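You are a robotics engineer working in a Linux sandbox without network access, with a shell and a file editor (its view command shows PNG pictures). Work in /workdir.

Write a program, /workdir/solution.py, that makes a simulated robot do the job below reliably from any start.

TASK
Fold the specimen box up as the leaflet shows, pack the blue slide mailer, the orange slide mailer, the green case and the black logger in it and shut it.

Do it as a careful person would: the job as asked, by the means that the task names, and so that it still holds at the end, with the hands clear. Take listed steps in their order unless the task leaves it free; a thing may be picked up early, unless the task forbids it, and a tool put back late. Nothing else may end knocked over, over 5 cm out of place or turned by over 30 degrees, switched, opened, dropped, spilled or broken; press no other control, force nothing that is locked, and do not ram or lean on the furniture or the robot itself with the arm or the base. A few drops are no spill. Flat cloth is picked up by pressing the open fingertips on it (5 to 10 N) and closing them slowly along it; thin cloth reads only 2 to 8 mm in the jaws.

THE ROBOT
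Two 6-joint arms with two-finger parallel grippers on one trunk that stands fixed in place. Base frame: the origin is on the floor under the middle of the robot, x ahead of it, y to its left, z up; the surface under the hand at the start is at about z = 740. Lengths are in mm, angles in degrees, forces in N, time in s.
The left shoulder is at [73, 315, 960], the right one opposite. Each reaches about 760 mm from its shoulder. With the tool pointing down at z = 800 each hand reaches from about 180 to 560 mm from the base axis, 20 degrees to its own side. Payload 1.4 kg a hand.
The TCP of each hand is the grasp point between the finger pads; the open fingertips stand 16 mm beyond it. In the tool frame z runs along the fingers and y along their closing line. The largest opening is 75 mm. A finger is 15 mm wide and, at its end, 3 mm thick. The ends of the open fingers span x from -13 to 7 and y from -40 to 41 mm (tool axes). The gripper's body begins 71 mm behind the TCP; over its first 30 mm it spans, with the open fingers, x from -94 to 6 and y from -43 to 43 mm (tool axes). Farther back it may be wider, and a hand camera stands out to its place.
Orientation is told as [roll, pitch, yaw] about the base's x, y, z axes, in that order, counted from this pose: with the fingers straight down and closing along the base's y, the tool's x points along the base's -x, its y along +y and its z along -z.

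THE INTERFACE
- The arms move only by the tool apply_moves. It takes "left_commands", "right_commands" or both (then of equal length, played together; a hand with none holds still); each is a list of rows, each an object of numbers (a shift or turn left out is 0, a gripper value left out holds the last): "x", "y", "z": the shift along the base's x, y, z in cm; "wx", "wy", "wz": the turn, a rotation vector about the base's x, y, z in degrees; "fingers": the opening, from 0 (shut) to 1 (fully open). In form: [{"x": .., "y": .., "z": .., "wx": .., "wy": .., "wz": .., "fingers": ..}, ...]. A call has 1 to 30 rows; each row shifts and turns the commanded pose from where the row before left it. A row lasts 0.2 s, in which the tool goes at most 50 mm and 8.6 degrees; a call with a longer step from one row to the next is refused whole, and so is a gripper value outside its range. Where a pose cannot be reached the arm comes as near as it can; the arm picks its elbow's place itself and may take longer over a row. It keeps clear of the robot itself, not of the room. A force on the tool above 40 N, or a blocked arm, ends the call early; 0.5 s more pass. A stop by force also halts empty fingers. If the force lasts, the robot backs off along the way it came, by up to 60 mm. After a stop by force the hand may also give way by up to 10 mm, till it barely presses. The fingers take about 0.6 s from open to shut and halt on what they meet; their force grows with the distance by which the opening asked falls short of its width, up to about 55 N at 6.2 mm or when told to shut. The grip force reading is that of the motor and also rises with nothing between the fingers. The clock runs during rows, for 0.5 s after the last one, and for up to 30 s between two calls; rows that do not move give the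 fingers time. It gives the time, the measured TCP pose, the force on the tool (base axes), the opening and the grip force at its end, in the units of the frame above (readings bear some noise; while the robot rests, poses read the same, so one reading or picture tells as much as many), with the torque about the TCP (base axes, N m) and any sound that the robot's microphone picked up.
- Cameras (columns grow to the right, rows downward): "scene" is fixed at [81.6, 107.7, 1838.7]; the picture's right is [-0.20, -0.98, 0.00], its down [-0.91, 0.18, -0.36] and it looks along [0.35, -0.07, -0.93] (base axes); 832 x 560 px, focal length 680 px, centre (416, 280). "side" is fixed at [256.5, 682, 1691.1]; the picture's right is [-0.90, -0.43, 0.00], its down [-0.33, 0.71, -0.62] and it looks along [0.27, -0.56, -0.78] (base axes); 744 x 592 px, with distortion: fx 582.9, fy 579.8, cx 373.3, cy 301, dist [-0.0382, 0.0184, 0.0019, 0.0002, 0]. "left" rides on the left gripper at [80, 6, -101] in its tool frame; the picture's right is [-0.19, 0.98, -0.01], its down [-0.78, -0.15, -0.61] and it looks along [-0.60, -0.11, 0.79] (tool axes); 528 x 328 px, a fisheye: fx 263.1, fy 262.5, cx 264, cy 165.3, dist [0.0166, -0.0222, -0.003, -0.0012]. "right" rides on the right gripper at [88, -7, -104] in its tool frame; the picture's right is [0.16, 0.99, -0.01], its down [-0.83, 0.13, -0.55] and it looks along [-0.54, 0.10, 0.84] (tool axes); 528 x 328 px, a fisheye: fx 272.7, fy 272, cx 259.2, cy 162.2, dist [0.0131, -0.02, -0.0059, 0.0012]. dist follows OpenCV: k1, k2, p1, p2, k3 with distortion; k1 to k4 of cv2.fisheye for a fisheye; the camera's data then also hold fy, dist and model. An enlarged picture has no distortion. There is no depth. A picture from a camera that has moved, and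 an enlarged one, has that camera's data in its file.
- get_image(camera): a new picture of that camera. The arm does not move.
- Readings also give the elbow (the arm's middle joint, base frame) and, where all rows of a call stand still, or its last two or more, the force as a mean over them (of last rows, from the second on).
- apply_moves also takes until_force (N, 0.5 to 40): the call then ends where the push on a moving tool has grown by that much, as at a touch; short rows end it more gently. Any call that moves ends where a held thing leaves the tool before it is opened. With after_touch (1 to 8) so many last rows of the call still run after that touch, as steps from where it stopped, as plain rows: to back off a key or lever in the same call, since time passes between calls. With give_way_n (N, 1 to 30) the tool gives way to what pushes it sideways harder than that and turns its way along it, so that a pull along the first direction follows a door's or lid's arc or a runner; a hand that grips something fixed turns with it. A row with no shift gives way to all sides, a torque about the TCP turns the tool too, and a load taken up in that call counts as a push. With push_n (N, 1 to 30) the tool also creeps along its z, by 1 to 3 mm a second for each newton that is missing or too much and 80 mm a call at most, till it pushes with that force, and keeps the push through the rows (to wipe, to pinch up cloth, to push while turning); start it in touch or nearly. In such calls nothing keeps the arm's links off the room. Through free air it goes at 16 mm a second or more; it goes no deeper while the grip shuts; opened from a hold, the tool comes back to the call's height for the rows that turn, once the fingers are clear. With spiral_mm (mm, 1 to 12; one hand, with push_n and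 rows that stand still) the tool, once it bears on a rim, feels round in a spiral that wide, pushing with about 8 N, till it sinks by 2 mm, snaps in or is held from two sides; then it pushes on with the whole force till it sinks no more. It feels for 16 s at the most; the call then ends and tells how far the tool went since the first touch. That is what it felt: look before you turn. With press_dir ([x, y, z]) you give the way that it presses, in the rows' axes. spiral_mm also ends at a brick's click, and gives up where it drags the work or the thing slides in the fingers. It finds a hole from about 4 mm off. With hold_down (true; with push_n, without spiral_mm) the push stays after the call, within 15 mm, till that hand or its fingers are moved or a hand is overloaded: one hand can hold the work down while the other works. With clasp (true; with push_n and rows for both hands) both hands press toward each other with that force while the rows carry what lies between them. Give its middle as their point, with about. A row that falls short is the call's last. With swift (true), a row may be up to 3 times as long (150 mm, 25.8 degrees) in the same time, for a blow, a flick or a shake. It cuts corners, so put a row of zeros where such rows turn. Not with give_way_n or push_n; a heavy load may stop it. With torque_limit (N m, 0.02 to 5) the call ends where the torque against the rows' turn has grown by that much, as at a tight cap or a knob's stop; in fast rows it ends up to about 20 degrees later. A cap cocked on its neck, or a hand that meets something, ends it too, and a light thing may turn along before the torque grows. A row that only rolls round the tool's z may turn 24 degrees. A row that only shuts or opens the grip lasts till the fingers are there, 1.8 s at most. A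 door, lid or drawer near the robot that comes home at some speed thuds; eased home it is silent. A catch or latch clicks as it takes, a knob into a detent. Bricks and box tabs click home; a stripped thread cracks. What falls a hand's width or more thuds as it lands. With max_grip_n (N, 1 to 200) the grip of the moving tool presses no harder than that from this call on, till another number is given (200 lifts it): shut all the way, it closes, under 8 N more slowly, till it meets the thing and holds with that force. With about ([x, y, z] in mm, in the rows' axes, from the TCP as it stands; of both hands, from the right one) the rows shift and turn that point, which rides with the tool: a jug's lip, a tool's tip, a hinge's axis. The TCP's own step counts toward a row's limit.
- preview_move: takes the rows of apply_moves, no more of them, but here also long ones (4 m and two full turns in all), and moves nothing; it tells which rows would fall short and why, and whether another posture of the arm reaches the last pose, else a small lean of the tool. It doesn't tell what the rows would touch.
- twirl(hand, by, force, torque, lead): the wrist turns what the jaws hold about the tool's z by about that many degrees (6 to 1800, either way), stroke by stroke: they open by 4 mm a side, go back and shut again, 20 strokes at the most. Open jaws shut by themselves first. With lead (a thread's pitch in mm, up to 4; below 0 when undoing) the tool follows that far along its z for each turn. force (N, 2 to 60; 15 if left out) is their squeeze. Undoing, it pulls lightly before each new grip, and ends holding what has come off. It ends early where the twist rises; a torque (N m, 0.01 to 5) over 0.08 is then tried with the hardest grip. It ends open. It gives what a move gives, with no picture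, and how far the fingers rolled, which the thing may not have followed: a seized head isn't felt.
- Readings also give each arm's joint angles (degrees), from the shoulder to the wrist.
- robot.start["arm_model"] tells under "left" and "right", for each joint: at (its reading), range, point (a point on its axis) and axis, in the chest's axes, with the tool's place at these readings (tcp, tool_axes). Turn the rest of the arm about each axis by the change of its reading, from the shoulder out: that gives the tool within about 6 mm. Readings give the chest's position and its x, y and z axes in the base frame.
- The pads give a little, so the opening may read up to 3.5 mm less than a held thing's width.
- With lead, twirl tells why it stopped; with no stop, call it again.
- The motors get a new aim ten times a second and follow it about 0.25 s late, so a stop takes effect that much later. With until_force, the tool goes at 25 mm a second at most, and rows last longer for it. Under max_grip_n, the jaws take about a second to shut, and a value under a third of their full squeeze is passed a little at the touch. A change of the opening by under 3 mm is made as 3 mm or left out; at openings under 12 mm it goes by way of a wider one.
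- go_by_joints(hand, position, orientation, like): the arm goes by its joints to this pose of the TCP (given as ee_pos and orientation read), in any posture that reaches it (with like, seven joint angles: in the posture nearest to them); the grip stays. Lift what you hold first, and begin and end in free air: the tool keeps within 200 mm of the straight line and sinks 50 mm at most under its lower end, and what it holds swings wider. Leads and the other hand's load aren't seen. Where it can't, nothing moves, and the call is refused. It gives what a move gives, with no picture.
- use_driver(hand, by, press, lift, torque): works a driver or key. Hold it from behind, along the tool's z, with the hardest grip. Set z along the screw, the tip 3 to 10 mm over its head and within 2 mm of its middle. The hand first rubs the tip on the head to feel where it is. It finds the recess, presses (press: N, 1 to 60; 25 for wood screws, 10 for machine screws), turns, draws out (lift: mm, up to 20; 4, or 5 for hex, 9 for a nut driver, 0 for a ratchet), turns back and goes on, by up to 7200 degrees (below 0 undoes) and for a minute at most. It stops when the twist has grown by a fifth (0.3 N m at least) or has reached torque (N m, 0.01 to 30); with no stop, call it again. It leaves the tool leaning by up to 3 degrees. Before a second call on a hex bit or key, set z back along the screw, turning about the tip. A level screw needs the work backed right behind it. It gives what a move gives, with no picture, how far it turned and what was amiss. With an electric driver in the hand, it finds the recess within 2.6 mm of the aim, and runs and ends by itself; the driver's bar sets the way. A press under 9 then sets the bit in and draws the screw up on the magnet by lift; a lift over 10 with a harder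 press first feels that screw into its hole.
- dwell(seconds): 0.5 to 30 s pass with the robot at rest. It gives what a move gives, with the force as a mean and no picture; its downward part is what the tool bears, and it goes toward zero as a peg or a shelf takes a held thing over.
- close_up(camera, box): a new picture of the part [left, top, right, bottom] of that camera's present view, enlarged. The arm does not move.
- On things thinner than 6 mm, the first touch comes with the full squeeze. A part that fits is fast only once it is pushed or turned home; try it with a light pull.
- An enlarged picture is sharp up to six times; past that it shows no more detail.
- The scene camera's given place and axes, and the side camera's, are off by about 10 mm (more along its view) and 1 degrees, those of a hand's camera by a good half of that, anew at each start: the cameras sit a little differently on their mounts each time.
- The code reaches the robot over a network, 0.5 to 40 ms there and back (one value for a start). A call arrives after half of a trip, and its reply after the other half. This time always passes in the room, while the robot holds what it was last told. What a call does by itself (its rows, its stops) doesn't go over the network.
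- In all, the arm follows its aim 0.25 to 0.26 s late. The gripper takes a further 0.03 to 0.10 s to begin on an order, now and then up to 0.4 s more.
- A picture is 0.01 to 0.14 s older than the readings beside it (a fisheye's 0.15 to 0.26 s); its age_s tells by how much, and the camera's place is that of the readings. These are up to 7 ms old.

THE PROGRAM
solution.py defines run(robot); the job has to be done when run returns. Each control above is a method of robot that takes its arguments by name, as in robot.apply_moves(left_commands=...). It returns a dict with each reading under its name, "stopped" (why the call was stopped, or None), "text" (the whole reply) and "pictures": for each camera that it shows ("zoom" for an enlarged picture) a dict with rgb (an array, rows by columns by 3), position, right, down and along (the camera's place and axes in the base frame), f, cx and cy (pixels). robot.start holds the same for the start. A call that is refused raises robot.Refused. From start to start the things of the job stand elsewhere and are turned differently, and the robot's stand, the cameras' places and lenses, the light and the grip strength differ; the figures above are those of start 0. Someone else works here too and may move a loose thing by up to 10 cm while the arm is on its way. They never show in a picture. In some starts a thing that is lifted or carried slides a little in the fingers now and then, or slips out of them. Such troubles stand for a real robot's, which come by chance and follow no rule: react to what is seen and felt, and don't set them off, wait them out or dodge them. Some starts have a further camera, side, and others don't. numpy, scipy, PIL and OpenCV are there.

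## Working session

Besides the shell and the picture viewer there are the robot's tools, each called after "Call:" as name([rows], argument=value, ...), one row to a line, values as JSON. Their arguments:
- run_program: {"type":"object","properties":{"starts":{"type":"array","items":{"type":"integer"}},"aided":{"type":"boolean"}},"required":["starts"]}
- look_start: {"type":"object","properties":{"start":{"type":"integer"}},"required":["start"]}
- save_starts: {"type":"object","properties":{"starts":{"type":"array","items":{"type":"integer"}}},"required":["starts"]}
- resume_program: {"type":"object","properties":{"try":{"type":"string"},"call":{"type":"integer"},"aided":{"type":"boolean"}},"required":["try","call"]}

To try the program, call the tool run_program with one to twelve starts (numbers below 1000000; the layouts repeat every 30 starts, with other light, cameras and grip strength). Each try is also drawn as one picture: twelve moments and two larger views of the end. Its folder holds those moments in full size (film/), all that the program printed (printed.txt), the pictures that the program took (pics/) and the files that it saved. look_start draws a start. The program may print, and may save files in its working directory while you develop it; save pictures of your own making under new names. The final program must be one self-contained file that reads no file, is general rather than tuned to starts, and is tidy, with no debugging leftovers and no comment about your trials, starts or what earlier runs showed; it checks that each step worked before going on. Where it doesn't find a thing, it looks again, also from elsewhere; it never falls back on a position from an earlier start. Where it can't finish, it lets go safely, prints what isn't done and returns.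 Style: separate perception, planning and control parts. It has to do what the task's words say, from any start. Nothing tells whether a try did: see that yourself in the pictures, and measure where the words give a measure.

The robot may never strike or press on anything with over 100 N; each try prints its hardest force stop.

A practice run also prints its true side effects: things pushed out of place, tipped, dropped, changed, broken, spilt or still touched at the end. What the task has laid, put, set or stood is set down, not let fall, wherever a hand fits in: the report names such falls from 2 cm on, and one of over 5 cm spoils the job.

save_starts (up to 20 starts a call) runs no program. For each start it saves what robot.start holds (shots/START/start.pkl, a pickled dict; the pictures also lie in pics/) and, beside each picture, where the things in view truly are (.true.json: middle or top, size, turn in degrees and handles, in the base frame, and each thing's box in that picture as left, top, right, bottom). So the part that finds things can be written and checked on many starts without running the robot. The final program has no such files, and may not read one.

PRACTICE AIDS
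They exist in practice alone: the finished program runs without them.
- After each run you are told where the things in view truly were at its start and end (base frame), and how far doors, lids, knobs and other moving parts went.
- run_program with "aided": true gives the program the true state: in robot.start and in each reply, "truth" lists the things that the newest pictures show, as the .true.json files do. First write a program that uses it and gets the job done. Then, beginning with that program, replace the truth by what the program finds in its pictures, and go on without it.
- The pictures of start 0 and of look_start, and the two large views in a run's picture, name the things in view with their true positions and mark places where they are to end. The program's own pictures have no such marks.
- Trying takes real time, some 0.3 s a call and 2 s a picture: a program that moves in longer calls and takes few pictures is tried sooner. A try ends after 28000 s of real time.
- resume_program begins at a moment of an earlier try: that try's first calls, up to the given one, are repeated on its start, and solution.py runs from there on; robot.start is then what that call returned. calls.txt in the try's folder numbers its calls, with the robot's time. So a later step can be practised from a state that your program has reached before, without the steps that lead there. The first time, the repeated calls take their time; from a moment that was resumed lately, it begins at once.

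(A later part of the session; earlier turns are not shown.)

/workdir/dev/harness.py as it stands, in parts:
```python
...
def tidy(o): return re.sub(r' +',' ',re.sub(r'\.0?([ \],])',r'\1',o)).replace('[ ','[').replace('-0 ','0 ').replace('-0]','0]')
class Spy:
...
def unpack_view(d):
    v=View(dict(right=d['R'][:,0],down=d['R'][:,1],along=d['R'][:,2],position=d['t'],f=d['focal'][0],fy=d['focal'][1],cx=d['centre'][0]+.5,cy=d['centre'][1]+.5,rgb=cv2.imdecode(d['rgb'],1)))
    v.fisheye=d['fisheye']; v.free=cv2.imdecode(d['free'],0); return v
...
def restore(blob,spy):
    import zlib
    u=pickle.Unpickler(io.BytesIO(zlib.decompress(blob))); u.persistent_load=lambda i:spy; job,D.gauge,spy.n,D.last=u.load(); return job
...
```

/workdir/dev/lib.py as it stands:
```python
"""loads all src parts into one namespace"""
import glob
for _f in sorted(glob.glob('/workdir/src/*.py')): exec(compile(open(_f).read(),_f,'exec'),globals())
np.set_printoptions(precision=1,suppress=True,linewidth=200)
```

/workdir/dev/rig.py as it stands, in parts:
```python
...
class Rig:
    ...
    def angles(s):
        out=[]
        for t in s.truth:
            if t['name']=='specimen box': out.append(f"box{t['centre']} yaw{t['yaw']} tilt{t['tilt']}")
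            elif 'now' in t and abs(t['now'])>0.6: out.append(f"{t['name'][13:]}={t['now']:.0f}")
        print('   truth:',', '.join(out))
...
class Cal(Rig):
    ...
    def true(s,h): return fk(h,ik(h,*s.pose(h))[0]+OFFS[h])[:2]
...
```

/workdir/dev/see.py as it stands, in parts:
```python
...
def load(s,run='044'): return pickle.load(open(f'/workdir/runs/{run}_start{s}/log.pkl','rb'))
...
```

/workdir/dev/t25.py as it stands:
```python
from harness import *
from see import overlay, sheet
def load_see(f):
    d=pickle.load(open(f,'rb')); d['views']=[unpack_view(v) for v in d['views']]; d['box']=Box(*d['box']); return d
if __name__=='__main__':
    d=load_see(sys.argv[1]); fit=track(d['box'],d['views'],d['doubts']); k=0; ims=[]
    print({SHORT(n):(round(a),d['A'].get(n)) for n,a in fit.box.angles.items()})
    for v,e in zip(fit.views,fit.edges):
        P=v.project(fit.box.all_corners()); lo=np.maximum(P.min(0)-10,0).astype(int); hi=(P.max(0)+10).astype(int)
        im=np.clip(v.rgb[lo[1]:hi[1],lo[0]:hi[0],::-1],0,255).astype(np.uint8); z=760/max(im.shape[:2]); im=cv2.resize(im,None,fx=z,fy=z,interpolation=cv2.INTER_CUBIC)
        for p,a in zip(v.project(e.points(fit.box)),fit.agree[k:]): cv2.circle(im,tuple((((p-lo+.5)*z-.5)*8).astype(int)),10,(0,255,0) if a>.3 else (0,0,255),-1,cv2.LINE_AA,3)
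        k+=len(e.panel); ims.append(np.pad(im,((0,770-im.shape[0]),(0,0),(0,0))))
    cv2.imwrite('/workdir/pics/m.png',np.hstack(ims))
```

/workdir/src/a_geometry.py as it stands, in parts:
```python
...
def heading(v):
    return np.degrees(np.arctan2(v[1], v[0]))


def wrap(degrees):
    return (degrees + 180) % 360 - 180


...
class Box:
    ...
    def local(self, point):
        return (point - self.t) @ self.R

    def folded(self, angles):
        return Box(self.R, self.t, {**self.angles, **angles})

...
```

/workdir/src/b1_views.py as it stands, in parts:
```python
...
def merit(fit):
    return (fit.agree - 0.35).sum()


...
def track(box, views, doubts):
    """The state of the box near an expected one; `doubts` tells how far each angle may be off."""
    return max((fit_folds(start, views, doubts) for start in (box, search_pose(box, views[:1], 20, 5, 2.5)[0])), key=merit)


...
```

```bash
cd /workdir/dev; cat bench.py ed.py; cat > t37.py <<'E'
from harness import *
import glob
H=[(88,94,86),(87,88,91),(86,82,96),(85,72,60),(82,55,55),(50,55,55)]
for d in sorted(glob.glob('/workdir/runs/052_start*')):
    fs=sorted(glob.glob(d+'/see*.pkl'))
    for f in fs[-7:]:
        s=pickle.load(open(f,'rb')); b=Box(*s['box'])
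        if b.angles['back']<70: continue
        views=[unpack_view(v) for v in s['views']]
        A=s['A']; b=Box(*s['fit']).folded({n:90 for n in('near wing','far wing','near back ear','far back ear')})
        doubts={n:3 for n in s['doubts']}
        o=[]
        for h in H:
            fit=track(b.folded(dict(zip(('back','lid','flap'),h))),views,doubts)
            o.append(f"{merit(fit):4.0f}:{fit.box.angles['back']+fit.box.angles['lid']:.0f}")
        print(d[-3:],f[-8:-4],[round(A.get(n,-1)) for n in('back','lid','flap')],' '.join(o),flush=True)
E
timeout 570 python3 t37.py
```

```text
"""bench.py GLOB : re-run the tracker on saved views and list its errors"""
import os; os.environ['OMP_NUM_THREADS']=os.environ['OPENBLAS_NUM_THREADS']='1'
from t25 import *
import multiprocessing as mp
cv2.setNumThreads(1)
def one(f):
    d=load_see(f); t=time.time(); fit=lib.track(d['box'],d['views'],d['doubts']); b=fit.box; o=''; E={}
    if d['true']:
        sh,tu=Box(*d['true']).way_to(b); E['pose']=np.linalg.norm(sh)
        if np.linalg.norm(sh)>3 or abs(tu)>1.5: o+=f' ERR {sh[:2].round()} {tu:.1f}'
    for n,a in d['A'].items():
        if n in d['doubts']:
            E[n]=b.angles[n]-a
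            if abs(E[n])>6: o+=f' {SHORT(n)}={b.angles[n]:.0f}!{a:.0f}({d["box"].angles[n]:.0f}~{d["doubts"][n]})'
    return f[8:].replace('_start','/').replace('see','').replace('.pkl',''),agreement(fit)[1],o,E,time.time()-t
if __name__=='__main__':
    F=sorted(f for g in sys.argv[1:] for f in glob.glob(f'../runs/{g}' if g.endswith('pkl') else f'../runs/{g}/see*.pkl')); R=mp.Pool(2).map(one,F,1)
    for f,a,o,E,t in R:
        if o or a<.45: print(tidy(f'{f} {a:.2f}{o}'))
    print(len(R),'mean time %.1f'%np.mean([r[4] for r in R]),' '.join(f'{SHORT(n)} {np.median(e):.1f}/{np.percentile(np.abs(e),90):.1f}' for n in ['pose']+PANEL_NAMES for e in [[r[3][n] for r in R if n in r[3]]] if e))
def sub(f,a,b):
    import glob
    f=glob.glob('/workdir/src/'+f+'*.py')[0] if '/' not in f else f
    s=open(f).read(); assert s.count(a)==1,(f,a,s.count(a)); open(f,'w').write(s.replace(a,b))
def between(f,a,b,new):
    """replace from the start of a up to (not including) b"""
    import glob
    f=glob.glob('/workdir/src/'+f+'*.py')[0] if '/' not in f else f
    s=open(f).read(); assert s.count(a)==1,(f,a,s.count(a)); i=s.index(a); j=s.index(b,i+len(a)) if b else len(s); open(f,'w').write(s[:i]+new+s[j:])
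901 0576 [86, 74, 43]   84:180  105:176  121:169  166:158   81:137  -38:105
901 0600 [87, -1, 90]  166:176  177:176  140:166  177:164  109:137   75:107
901 0603 [87, -1, 90]  165:176  184:176  170:165  182:164  115:137   73:105
901 0606 [87, -1, 90]  164:176  169:176  168:165  186:164  101:137   62:105
901 0629 [87, 91, 89]  219:181  186:175  201:168  145:156  106:137   58:107
901 0659 [88, -1, 87]  232:180  241:180  205:165  205:163  135:133   81:106
901 0662 [88, -1, 87]  217:180  168:165  173:165  214:163  141:135   86:107
902 0558 [85, 74, 42]    7:180   23:176   96:168  139:157   38:136  -42:107
902 0588 [88, -1, 83]  219:186  219:186  144:169   84:156   78:134   77:106
902 0591 [88, -1, 83]  214:186  219:186  142:169   80:156   72:134   89:106
905 0605 [85, 72, 43]  103:180   90:176   88:169  231:157   48:139  -31:107
905 0631 [88, -1, 85]  200:186  178:175  139:174  175:154  109:134  -23:105
905 0634 [88, -1, 85]  233:183  224:175  196:174  190:155   66:134   43:105
905 0637 [88, -1, 85]  227:183  227:175  214:174  172:155   28:134   60:105
905 0661 [88, 95, 85]  377:183  309:176  303:167  290:156  210:135  153:105
905 0691 [88, -1, 85]  200:186  204:175  205:174  164:155  117:135  -13:104
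905 0694 [88, -1, 85]  173:185  188:175  225:174  149:155  102:134   -7:104
907 0563 [86, 74, 44]   70:183  149:176  138:169  242:158   81:137   10:105
907 0587 [87, -1, 90]  236:179  279:175  220:166  187:156   88:135    9:103
907 0590 [87, -1, 90]  200:180  259:175  200:166  175:156   77:135   14:106
910 0620 [86, 75, 42]  139:180  125:176  136:166  270:161   59:137   48:105
910 0651 [-1, 95, 85]   26:185    6:175  -42:168  -42:158  -69:138 -101:105
910 0655 [-1, 95, 85]  271:184  171:176   93:166   95:157  109:134   57:106
910 0658 [-1, 95, 85]  279:184  131:176   85:166   65:156   97:134   62:106
912 0586 [85, 73, 43]  111:180  101:175  134:168  249:158   61:137  -32:107
912 0617 [88, -1, 85]  310:184  240:178  274:173  139:159   50:136   26:104
912 0620 [88, -1, 85]  303:184  241:175  272:173  124:160   57:136   40:104
912 0623 [88, -1, 85]  305:184  241:178  278:173  150:159   63:136   48:104
912 0648 [88, 95, 85]  376:183  273:175  220:169  118:157   56:136   70:104
912 0678 [88, -1, 85]  260:182  274:181  291:174  166:160  129:136   -1:104
912 0681 [88, -1, 85]  263:182  292:181  281:173  157:160  130:136   28:105
914 0652 [85, 74, 44]  109:184  137:175  213:169  273:159  118:136  -41:105
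914 0678 [88, -1, -1]  193:184  286:173  241:171  140:156  179:134  -17:106
914 0681 [88, -1, -1]  178:184  293:173  244:170  139:156  178:134   -3:106
914 0684 [88, -1, -1]  173:184  294:174  247:171  134:156  179:134   -7:106
914 0708 [88, 94, 85]  416:183  374:176  351:168  263:157  250:135  206:106
914 0736 [88, -1, -1]  218:184  226:184  286:171  153:156  136:134    7:106
914 0739 [88, -1, -1]  181:184  215:173  196:170  158:156  168:135    0:106
918 0566 [85, 72, 43]   84:182  162:176  124:168  283:157  135:135   -8:105
918 0590 [87, -1, 91]  217:182  190:173  188:166  199:154  126:136  -62:104
918 0593 [87, -1, 91]  208:182  239:174  191:166  179:154  128:136  -28:105
926 0560 [85, 74, 42]  117:186  166:175  127:169  266:158  136:136    7:105
926 0584 [88, -1, 87]  180:183  183:183  162:170  108:159  139:135   44:106
926 0587 [88, -1, 87]  185:183  191:183  173:170  142:160  140:135   56:106
```

```bash
cd /workdir/dev; cat t25.py; python3 t25.py ../runs/052_start901/see0629.pkl; ls -t ../pics | head -3
```

```text
from harness import *
from see import overlay, sheet
def load_see(f):
    d=pickle.load(open(f,'rb')); d['views']=[unpack_view(v) for v in d['views']]; d['box']=Box(*d['box']); return d
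if __name__=='__main__':
    d=load_see(sys.argv[1]); fit=track(d['box'],d['views'],d['doubts']); k=0; ims=[]
    print({SHORT(n):(round(a),d['A'].get(n)) for n,a in fit.box.angles.items()})
    for v,e in zip(fit.views,fit.edges):
        P=v.project(fit.box.all_corners()); lo=np.maximum(P.min(0)-10,0).astype(int); hi=(P.max(0)+10).astype(int)
        im=np.clip(v.rgb[lo[1]:hi[1],lo[0]:hi[0],::-1],0,255).astype(np.uint8); z=760/max(im.shape[:2]); im=cv2.resize(im,None,fx=z,fy=z,interpolation=cv2.INTER_CUBIC)
        for p,a in zip(v.project(e.points(fit.box)),fit.agree[k:]): cv2.circle(im,tuple((((p-lo+.5)*z-.5)*8).astype(int)),10,(0,255,0) if a>.3 else (0,0,255),-1,cv2.LINE_AA,3)
        k+=len(e.panel); ims.append(np.pad(im,((0,770-im.shape[0]),(0,0),(0,0))))
    cv2.imwrite('/workdir/pics/m.png',np.hstack(ims))
{'base': (0, None), 'front': (90, 89.5), 'ridge': (83, 80.2), 'inner': (96, 98.9), 'back': (92, 87.4), 'lid': (80, 90.7), 'flap': (72, 88.7), 'fs': (89, None), 'ffe': (90, 89.6), 'fbe': (85, 89.4), 'fw': (91, None), 'ns': (89, None), 'nfe': (90, 89.6), 'nbe': (87, 89.4), 'nw': (88, None)}
m.png
survey.pkl
starts.pkl
```

View /workdir/pics/m.png

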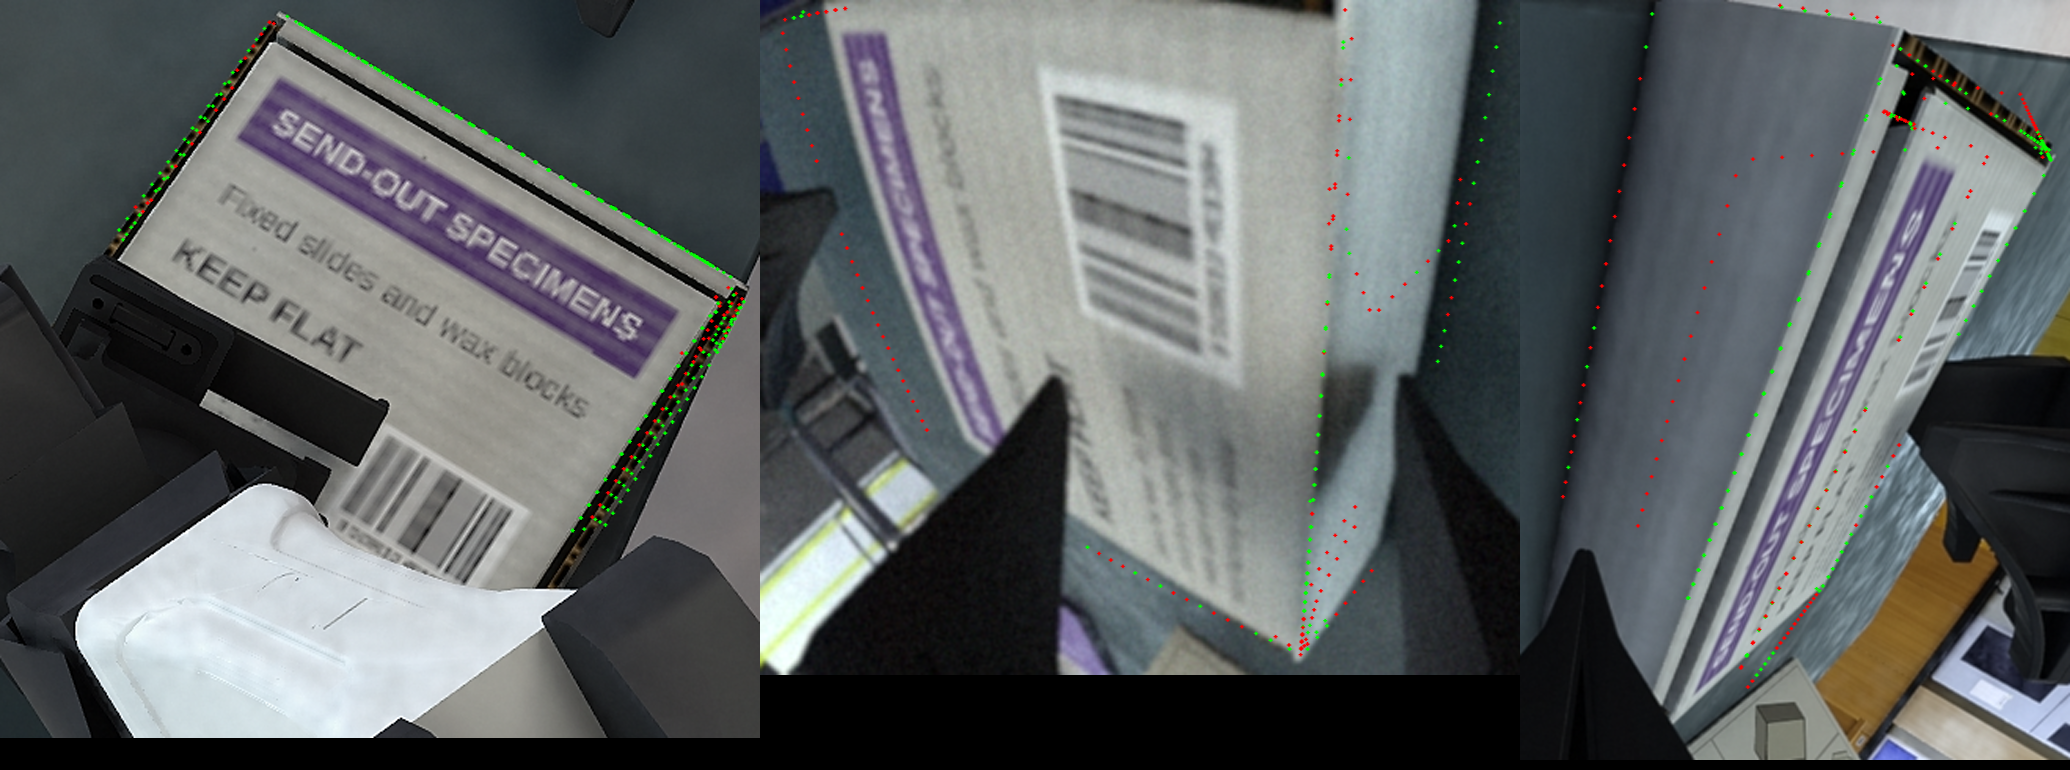

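```bash
cd /workdir/dev; cat > t38.py <<'E'
from harness import *
class R: start={}; Refused=Exception
for s in (901,902,905,907,910,912,914,918,926):
    H=pickle.load(open(f'../runs/052_start{s}/hist.pkl','rb'))
    job=restore([h for h in H if h['k']==13][0]['blob'],Spy(R)); room=job.room
    print(s,tidy(' | '.join(f"{n[:3]} {room.box.local(b.middle)[:2].round()} {(2*b.half[:2]).round()} {wrap(2*(heading(b.R[:,0])-heading(room.box.way(U))))/2:.0f}" for n in BERTHS for b in [room.blocks[n]])))
E
python3 t38.py; python3 - <<'E'
import json,glob,numpy as np,collections
S=collections.defaultdict(list)
for f in glob.glob('/workdir/shots/*/pics/*scene*.true.json'):
    d=json.load(open(f)); d=d if isinstance(d,list) else d.get('things',d)
    for t in d:
        if any(c in t['name'] for c in('blue','orange','green','black')): S[t['name']].append(t['size'])
for n,s in S.items(): s=np.array(s); print(n,len(s),s.min(0),s.max(0))
E
```

```text
901 gre [-48 31] [49 32] 0 | bla [-47 -25] [56 30] 90 | blu [20 32] [84 30] 0 | ora [24 -19] [84 27] -0
902 gre [-49 31] [49 30] -90 | bla [-17 -20] [56 33] -90 | blu [25 34] [84 31] 0 | ora [34 -25] [84 30] 0
905 gre [-48 33] [49 35] 0 | bla [-52 -28] [56 28] 90 | blu [21 32] [84 30] 0 | ora [23 -20] [84 26] -0
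907 gre [-47 32] [49 40] 0 | bla [-53 -18] [57 36] 84 | blu [12 34] [84 30] 0 | ora [27 -22] [84 28] -0
910 gre [-50 33] [49 34] 1 | bla [-55 -7] [56 38] -85 | blu [27 28] [84 29] 1 | ora [27 -20] [84 28] 1
912 gre [-43 31] [49 30] 90 | bla [-8 -33] [56 32] -88 | blu [25 33] [84 27] 0 | ora [38 -14] [84 30] -0
914 gre [-43 31] [49 27] -89 | bla [-15 -27] [56 28] 89 | blu [18 34] [84 30] -1 | ora [37 -18] [84 35] -7
918 gre [-57 32] [49 34] 0 | bla [-46 -20] [59 30] -90 | blu [14 32] [84 30] 0 | ora [16 -20] [84 30] 0
926 gre [-52 34] [49 36] 1 | bla [-53 -16] [58 30] 87 | blu [16 32] [84 30] 1 | ora [23 -21] [84 29] 1
blue slide mailer 50 [79. 28. 17.] [91. 32. 19.]
orange slide mailer 50 [79. 28. 17.] [91. 32. 19.]
green case 50 [44. 33. 17.] [52. 39. 19.]
black logger 50 [52. 30. 16.] [60. 35. 18.]
```

```bash
cd /workdir/dev; cat > t38.py <<'E'
from harness import *
class R: start={}; Refused=Exception
for s in (902,912,914,910):
    H=pickle.load(open(f'../runs/052_start{s}/hist.pkl','rb'))
    for k in (9,10,11):
        job=restore([h for h in H if h['k']==k][0]['blob'],Spy(R)); room=job.room
        print(s,k,tidy(' | '.join(f"{n[:3]} {room.box.local(b.middle).round()} {(2*b.half[:2]).round()} {wrap(2*(heading(b.R[:,0])-heading(room.box.way(U))))/2:.0f}" for n in list(BERTHS)[:2] for b in [room.blocks[n]])))
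E
python3 t38.py; ./o 052 902 | sed -n '/== 9 /,/== 13/p'; ./o 052 910 | sed -n '/== 9 /,/== 11/p'; cat m
```

```text
902 9 gre [256 -349 8] [49 37] -70 | bla [264 430 7] [56 30] -14
902 10 gre [-48 31 10] [49 30] -90 | bla [265 429 7] [56 30] -14
902 11 gre [-49 29 10] [49 30] 90 | bla [-17 -22 10] [56 33] 90
912 9 gre [194 454 8] [49 37] 46 | bla [201 298 7] [59 34] -54
912 10 gre [-43 31 10] [49 30] 90 | bla [202 297 7] [59 34] -54
912 11 gre [-43 32 10] [49 30] 90 | bla [-8 -32 10] [56 32] -88
914 9 gre [25 -347 8] [49 35] 5 | bla [31 418 7] [56 27] -15
914 10 gre [-43 30 10] [49 27] -89 | bla [31 417 7] [56 27] -15
914 11 gre [-43 31 10] [49 27] -89 | bla [-15 -26 10] [56 28] 89
910 9 gre [211 367 7] [49 36] -8 | bla [278 -523 7] [56 29] 56
910 10 gre [-49 34 10] [49 34] 0 | bla [276 -523 7] [56 29] 56
910 11 gre [-50 34 10] [49 34] 1 | bla [-55 -6 10] [56 38] -85
== 9 pack the green case: call 384 (1756s real)
[392|958s|p133] pulled: |r e[1 0 1] F[1 0 0] g0
[394|958s|p135] see: 1334/0.55 v2
[403|978s|p139] gripped: |r e[0 -3 -2] F[-1 1 -1] g36
[408|990s|p140] set down: back=35 |r e[-4 -1 -4] F[0 -1 1] g36
[415|996s|p144] see: 1506/0.65 v3
== 10 pack the black logger: call 415 (1810s real)
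[428|1036s|p150] pulled: fw=92 nw=92 |l e[0 2 0] F[-1 0 0] g0
[430|1036s|p152] see: 1393/0.57 v2 flap=0!-8
[439|1054s|p156] gripped: |l e[-2 4 -2] F[1 0 2] g34
[445|1070s|p157] set down: |l e[-6 -1 -2] F[1 0 0] g34
[452|1075s|p161] see: 1220/0.59 v3 ERR [0 2] -0.1 tilt 0
== 11 pack the blue slide mailer: call 452 (1882s real)
[459|1091s|p164] gripped: |l e[-1 -2 -1] F[0 -1 0] g32
[465|1104s|p165] set down: |l e[-3 -1 -1] F[0 1 0] g32
[472|1110s|p169] see: 1343/0.60 v3
== 12 pack the orange slide mailer: call 472 (1918s real)
[481|1127s|p173] gripped: |l e[3 -1 2] F[0 0 0] g32
[486|1139s|p174] set down: |l e[0 -4 12] F[-1 0 5] g32
[493|1145s|p178] see: 1428/0.58 v3
== 13 fold in the flap: call 493 (1962s real)
== 9 pack the green case: call 418 (1846s real)
[428|1045s|p146] gripped: back=34 flap=-10 fw=92 nw=92 |r e[1 -4 1] F[-1 0 2] g35
[434|1059s|p147] set down: |r e[-2 -1 -4] F[0 0 0] g35
[446|1075s|p154] see: 1967/0.53 v3 flap=0!-10
[458|1103s|p159] gripped: |r e[0 -1 -4] F[0 -1 1] g35
[463|1110s|p160] set down: |r e[0 -1 -4] F[-1 0 0] g35
[470|1116s|p164] see: 1356/0.59 v3
== 10 pack the black logger: call 470 (1940s real)
[479|1141s|p167] pulled: |l e[-3 2 -1] F[1 0 -1] g0
[481|1141s|p169] see: 1529/0.50 v2 flap=0!-10
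[488|1157s|p172] pulled: |l e[-1 -1 0] F[-2 -1 0] g0
[490|1157s|p174] see: 1528/0.49 v2 flap=0!-10
[501|1182s|p180] gripped: |l e[0 -1 0] F[-1 -1 0] g16
[507|1195s|p181] set down: |l e[-6 1 -3] F[0 0 0] g16
[514|1201s|p185] see: 1817/0.52 v3
== 11 pack the blue slide mailer: call 514 (2022s real)
#!/bin/bash
# m run_prefix cols width n1 n2 ... : montage of the n-th pictures of a run (as counted by the harness)
d=$(ls -d /workdir/runs/$1 /workdir/runs/$1_* 2>/dev/null | head -1); c=$2; w=$3; shift 3; all=($(ls -v $d/pics/*.png | grep -v /000_)); f=""
if [ $# -eq 0 ]; then f=${all[@]}; else for n in "$@"; do f="$f ${all[$((n-1))]}"; done; fi
rm -f /workdir/pics/m.png; python3 /workdir/dev/mont.py /workdir/pics/m.png $c $w $f
```

```bash
cd /workdir; dev/m 052_start902 3 600 140 141 158 166 174 175
```

```text
(no output)
```

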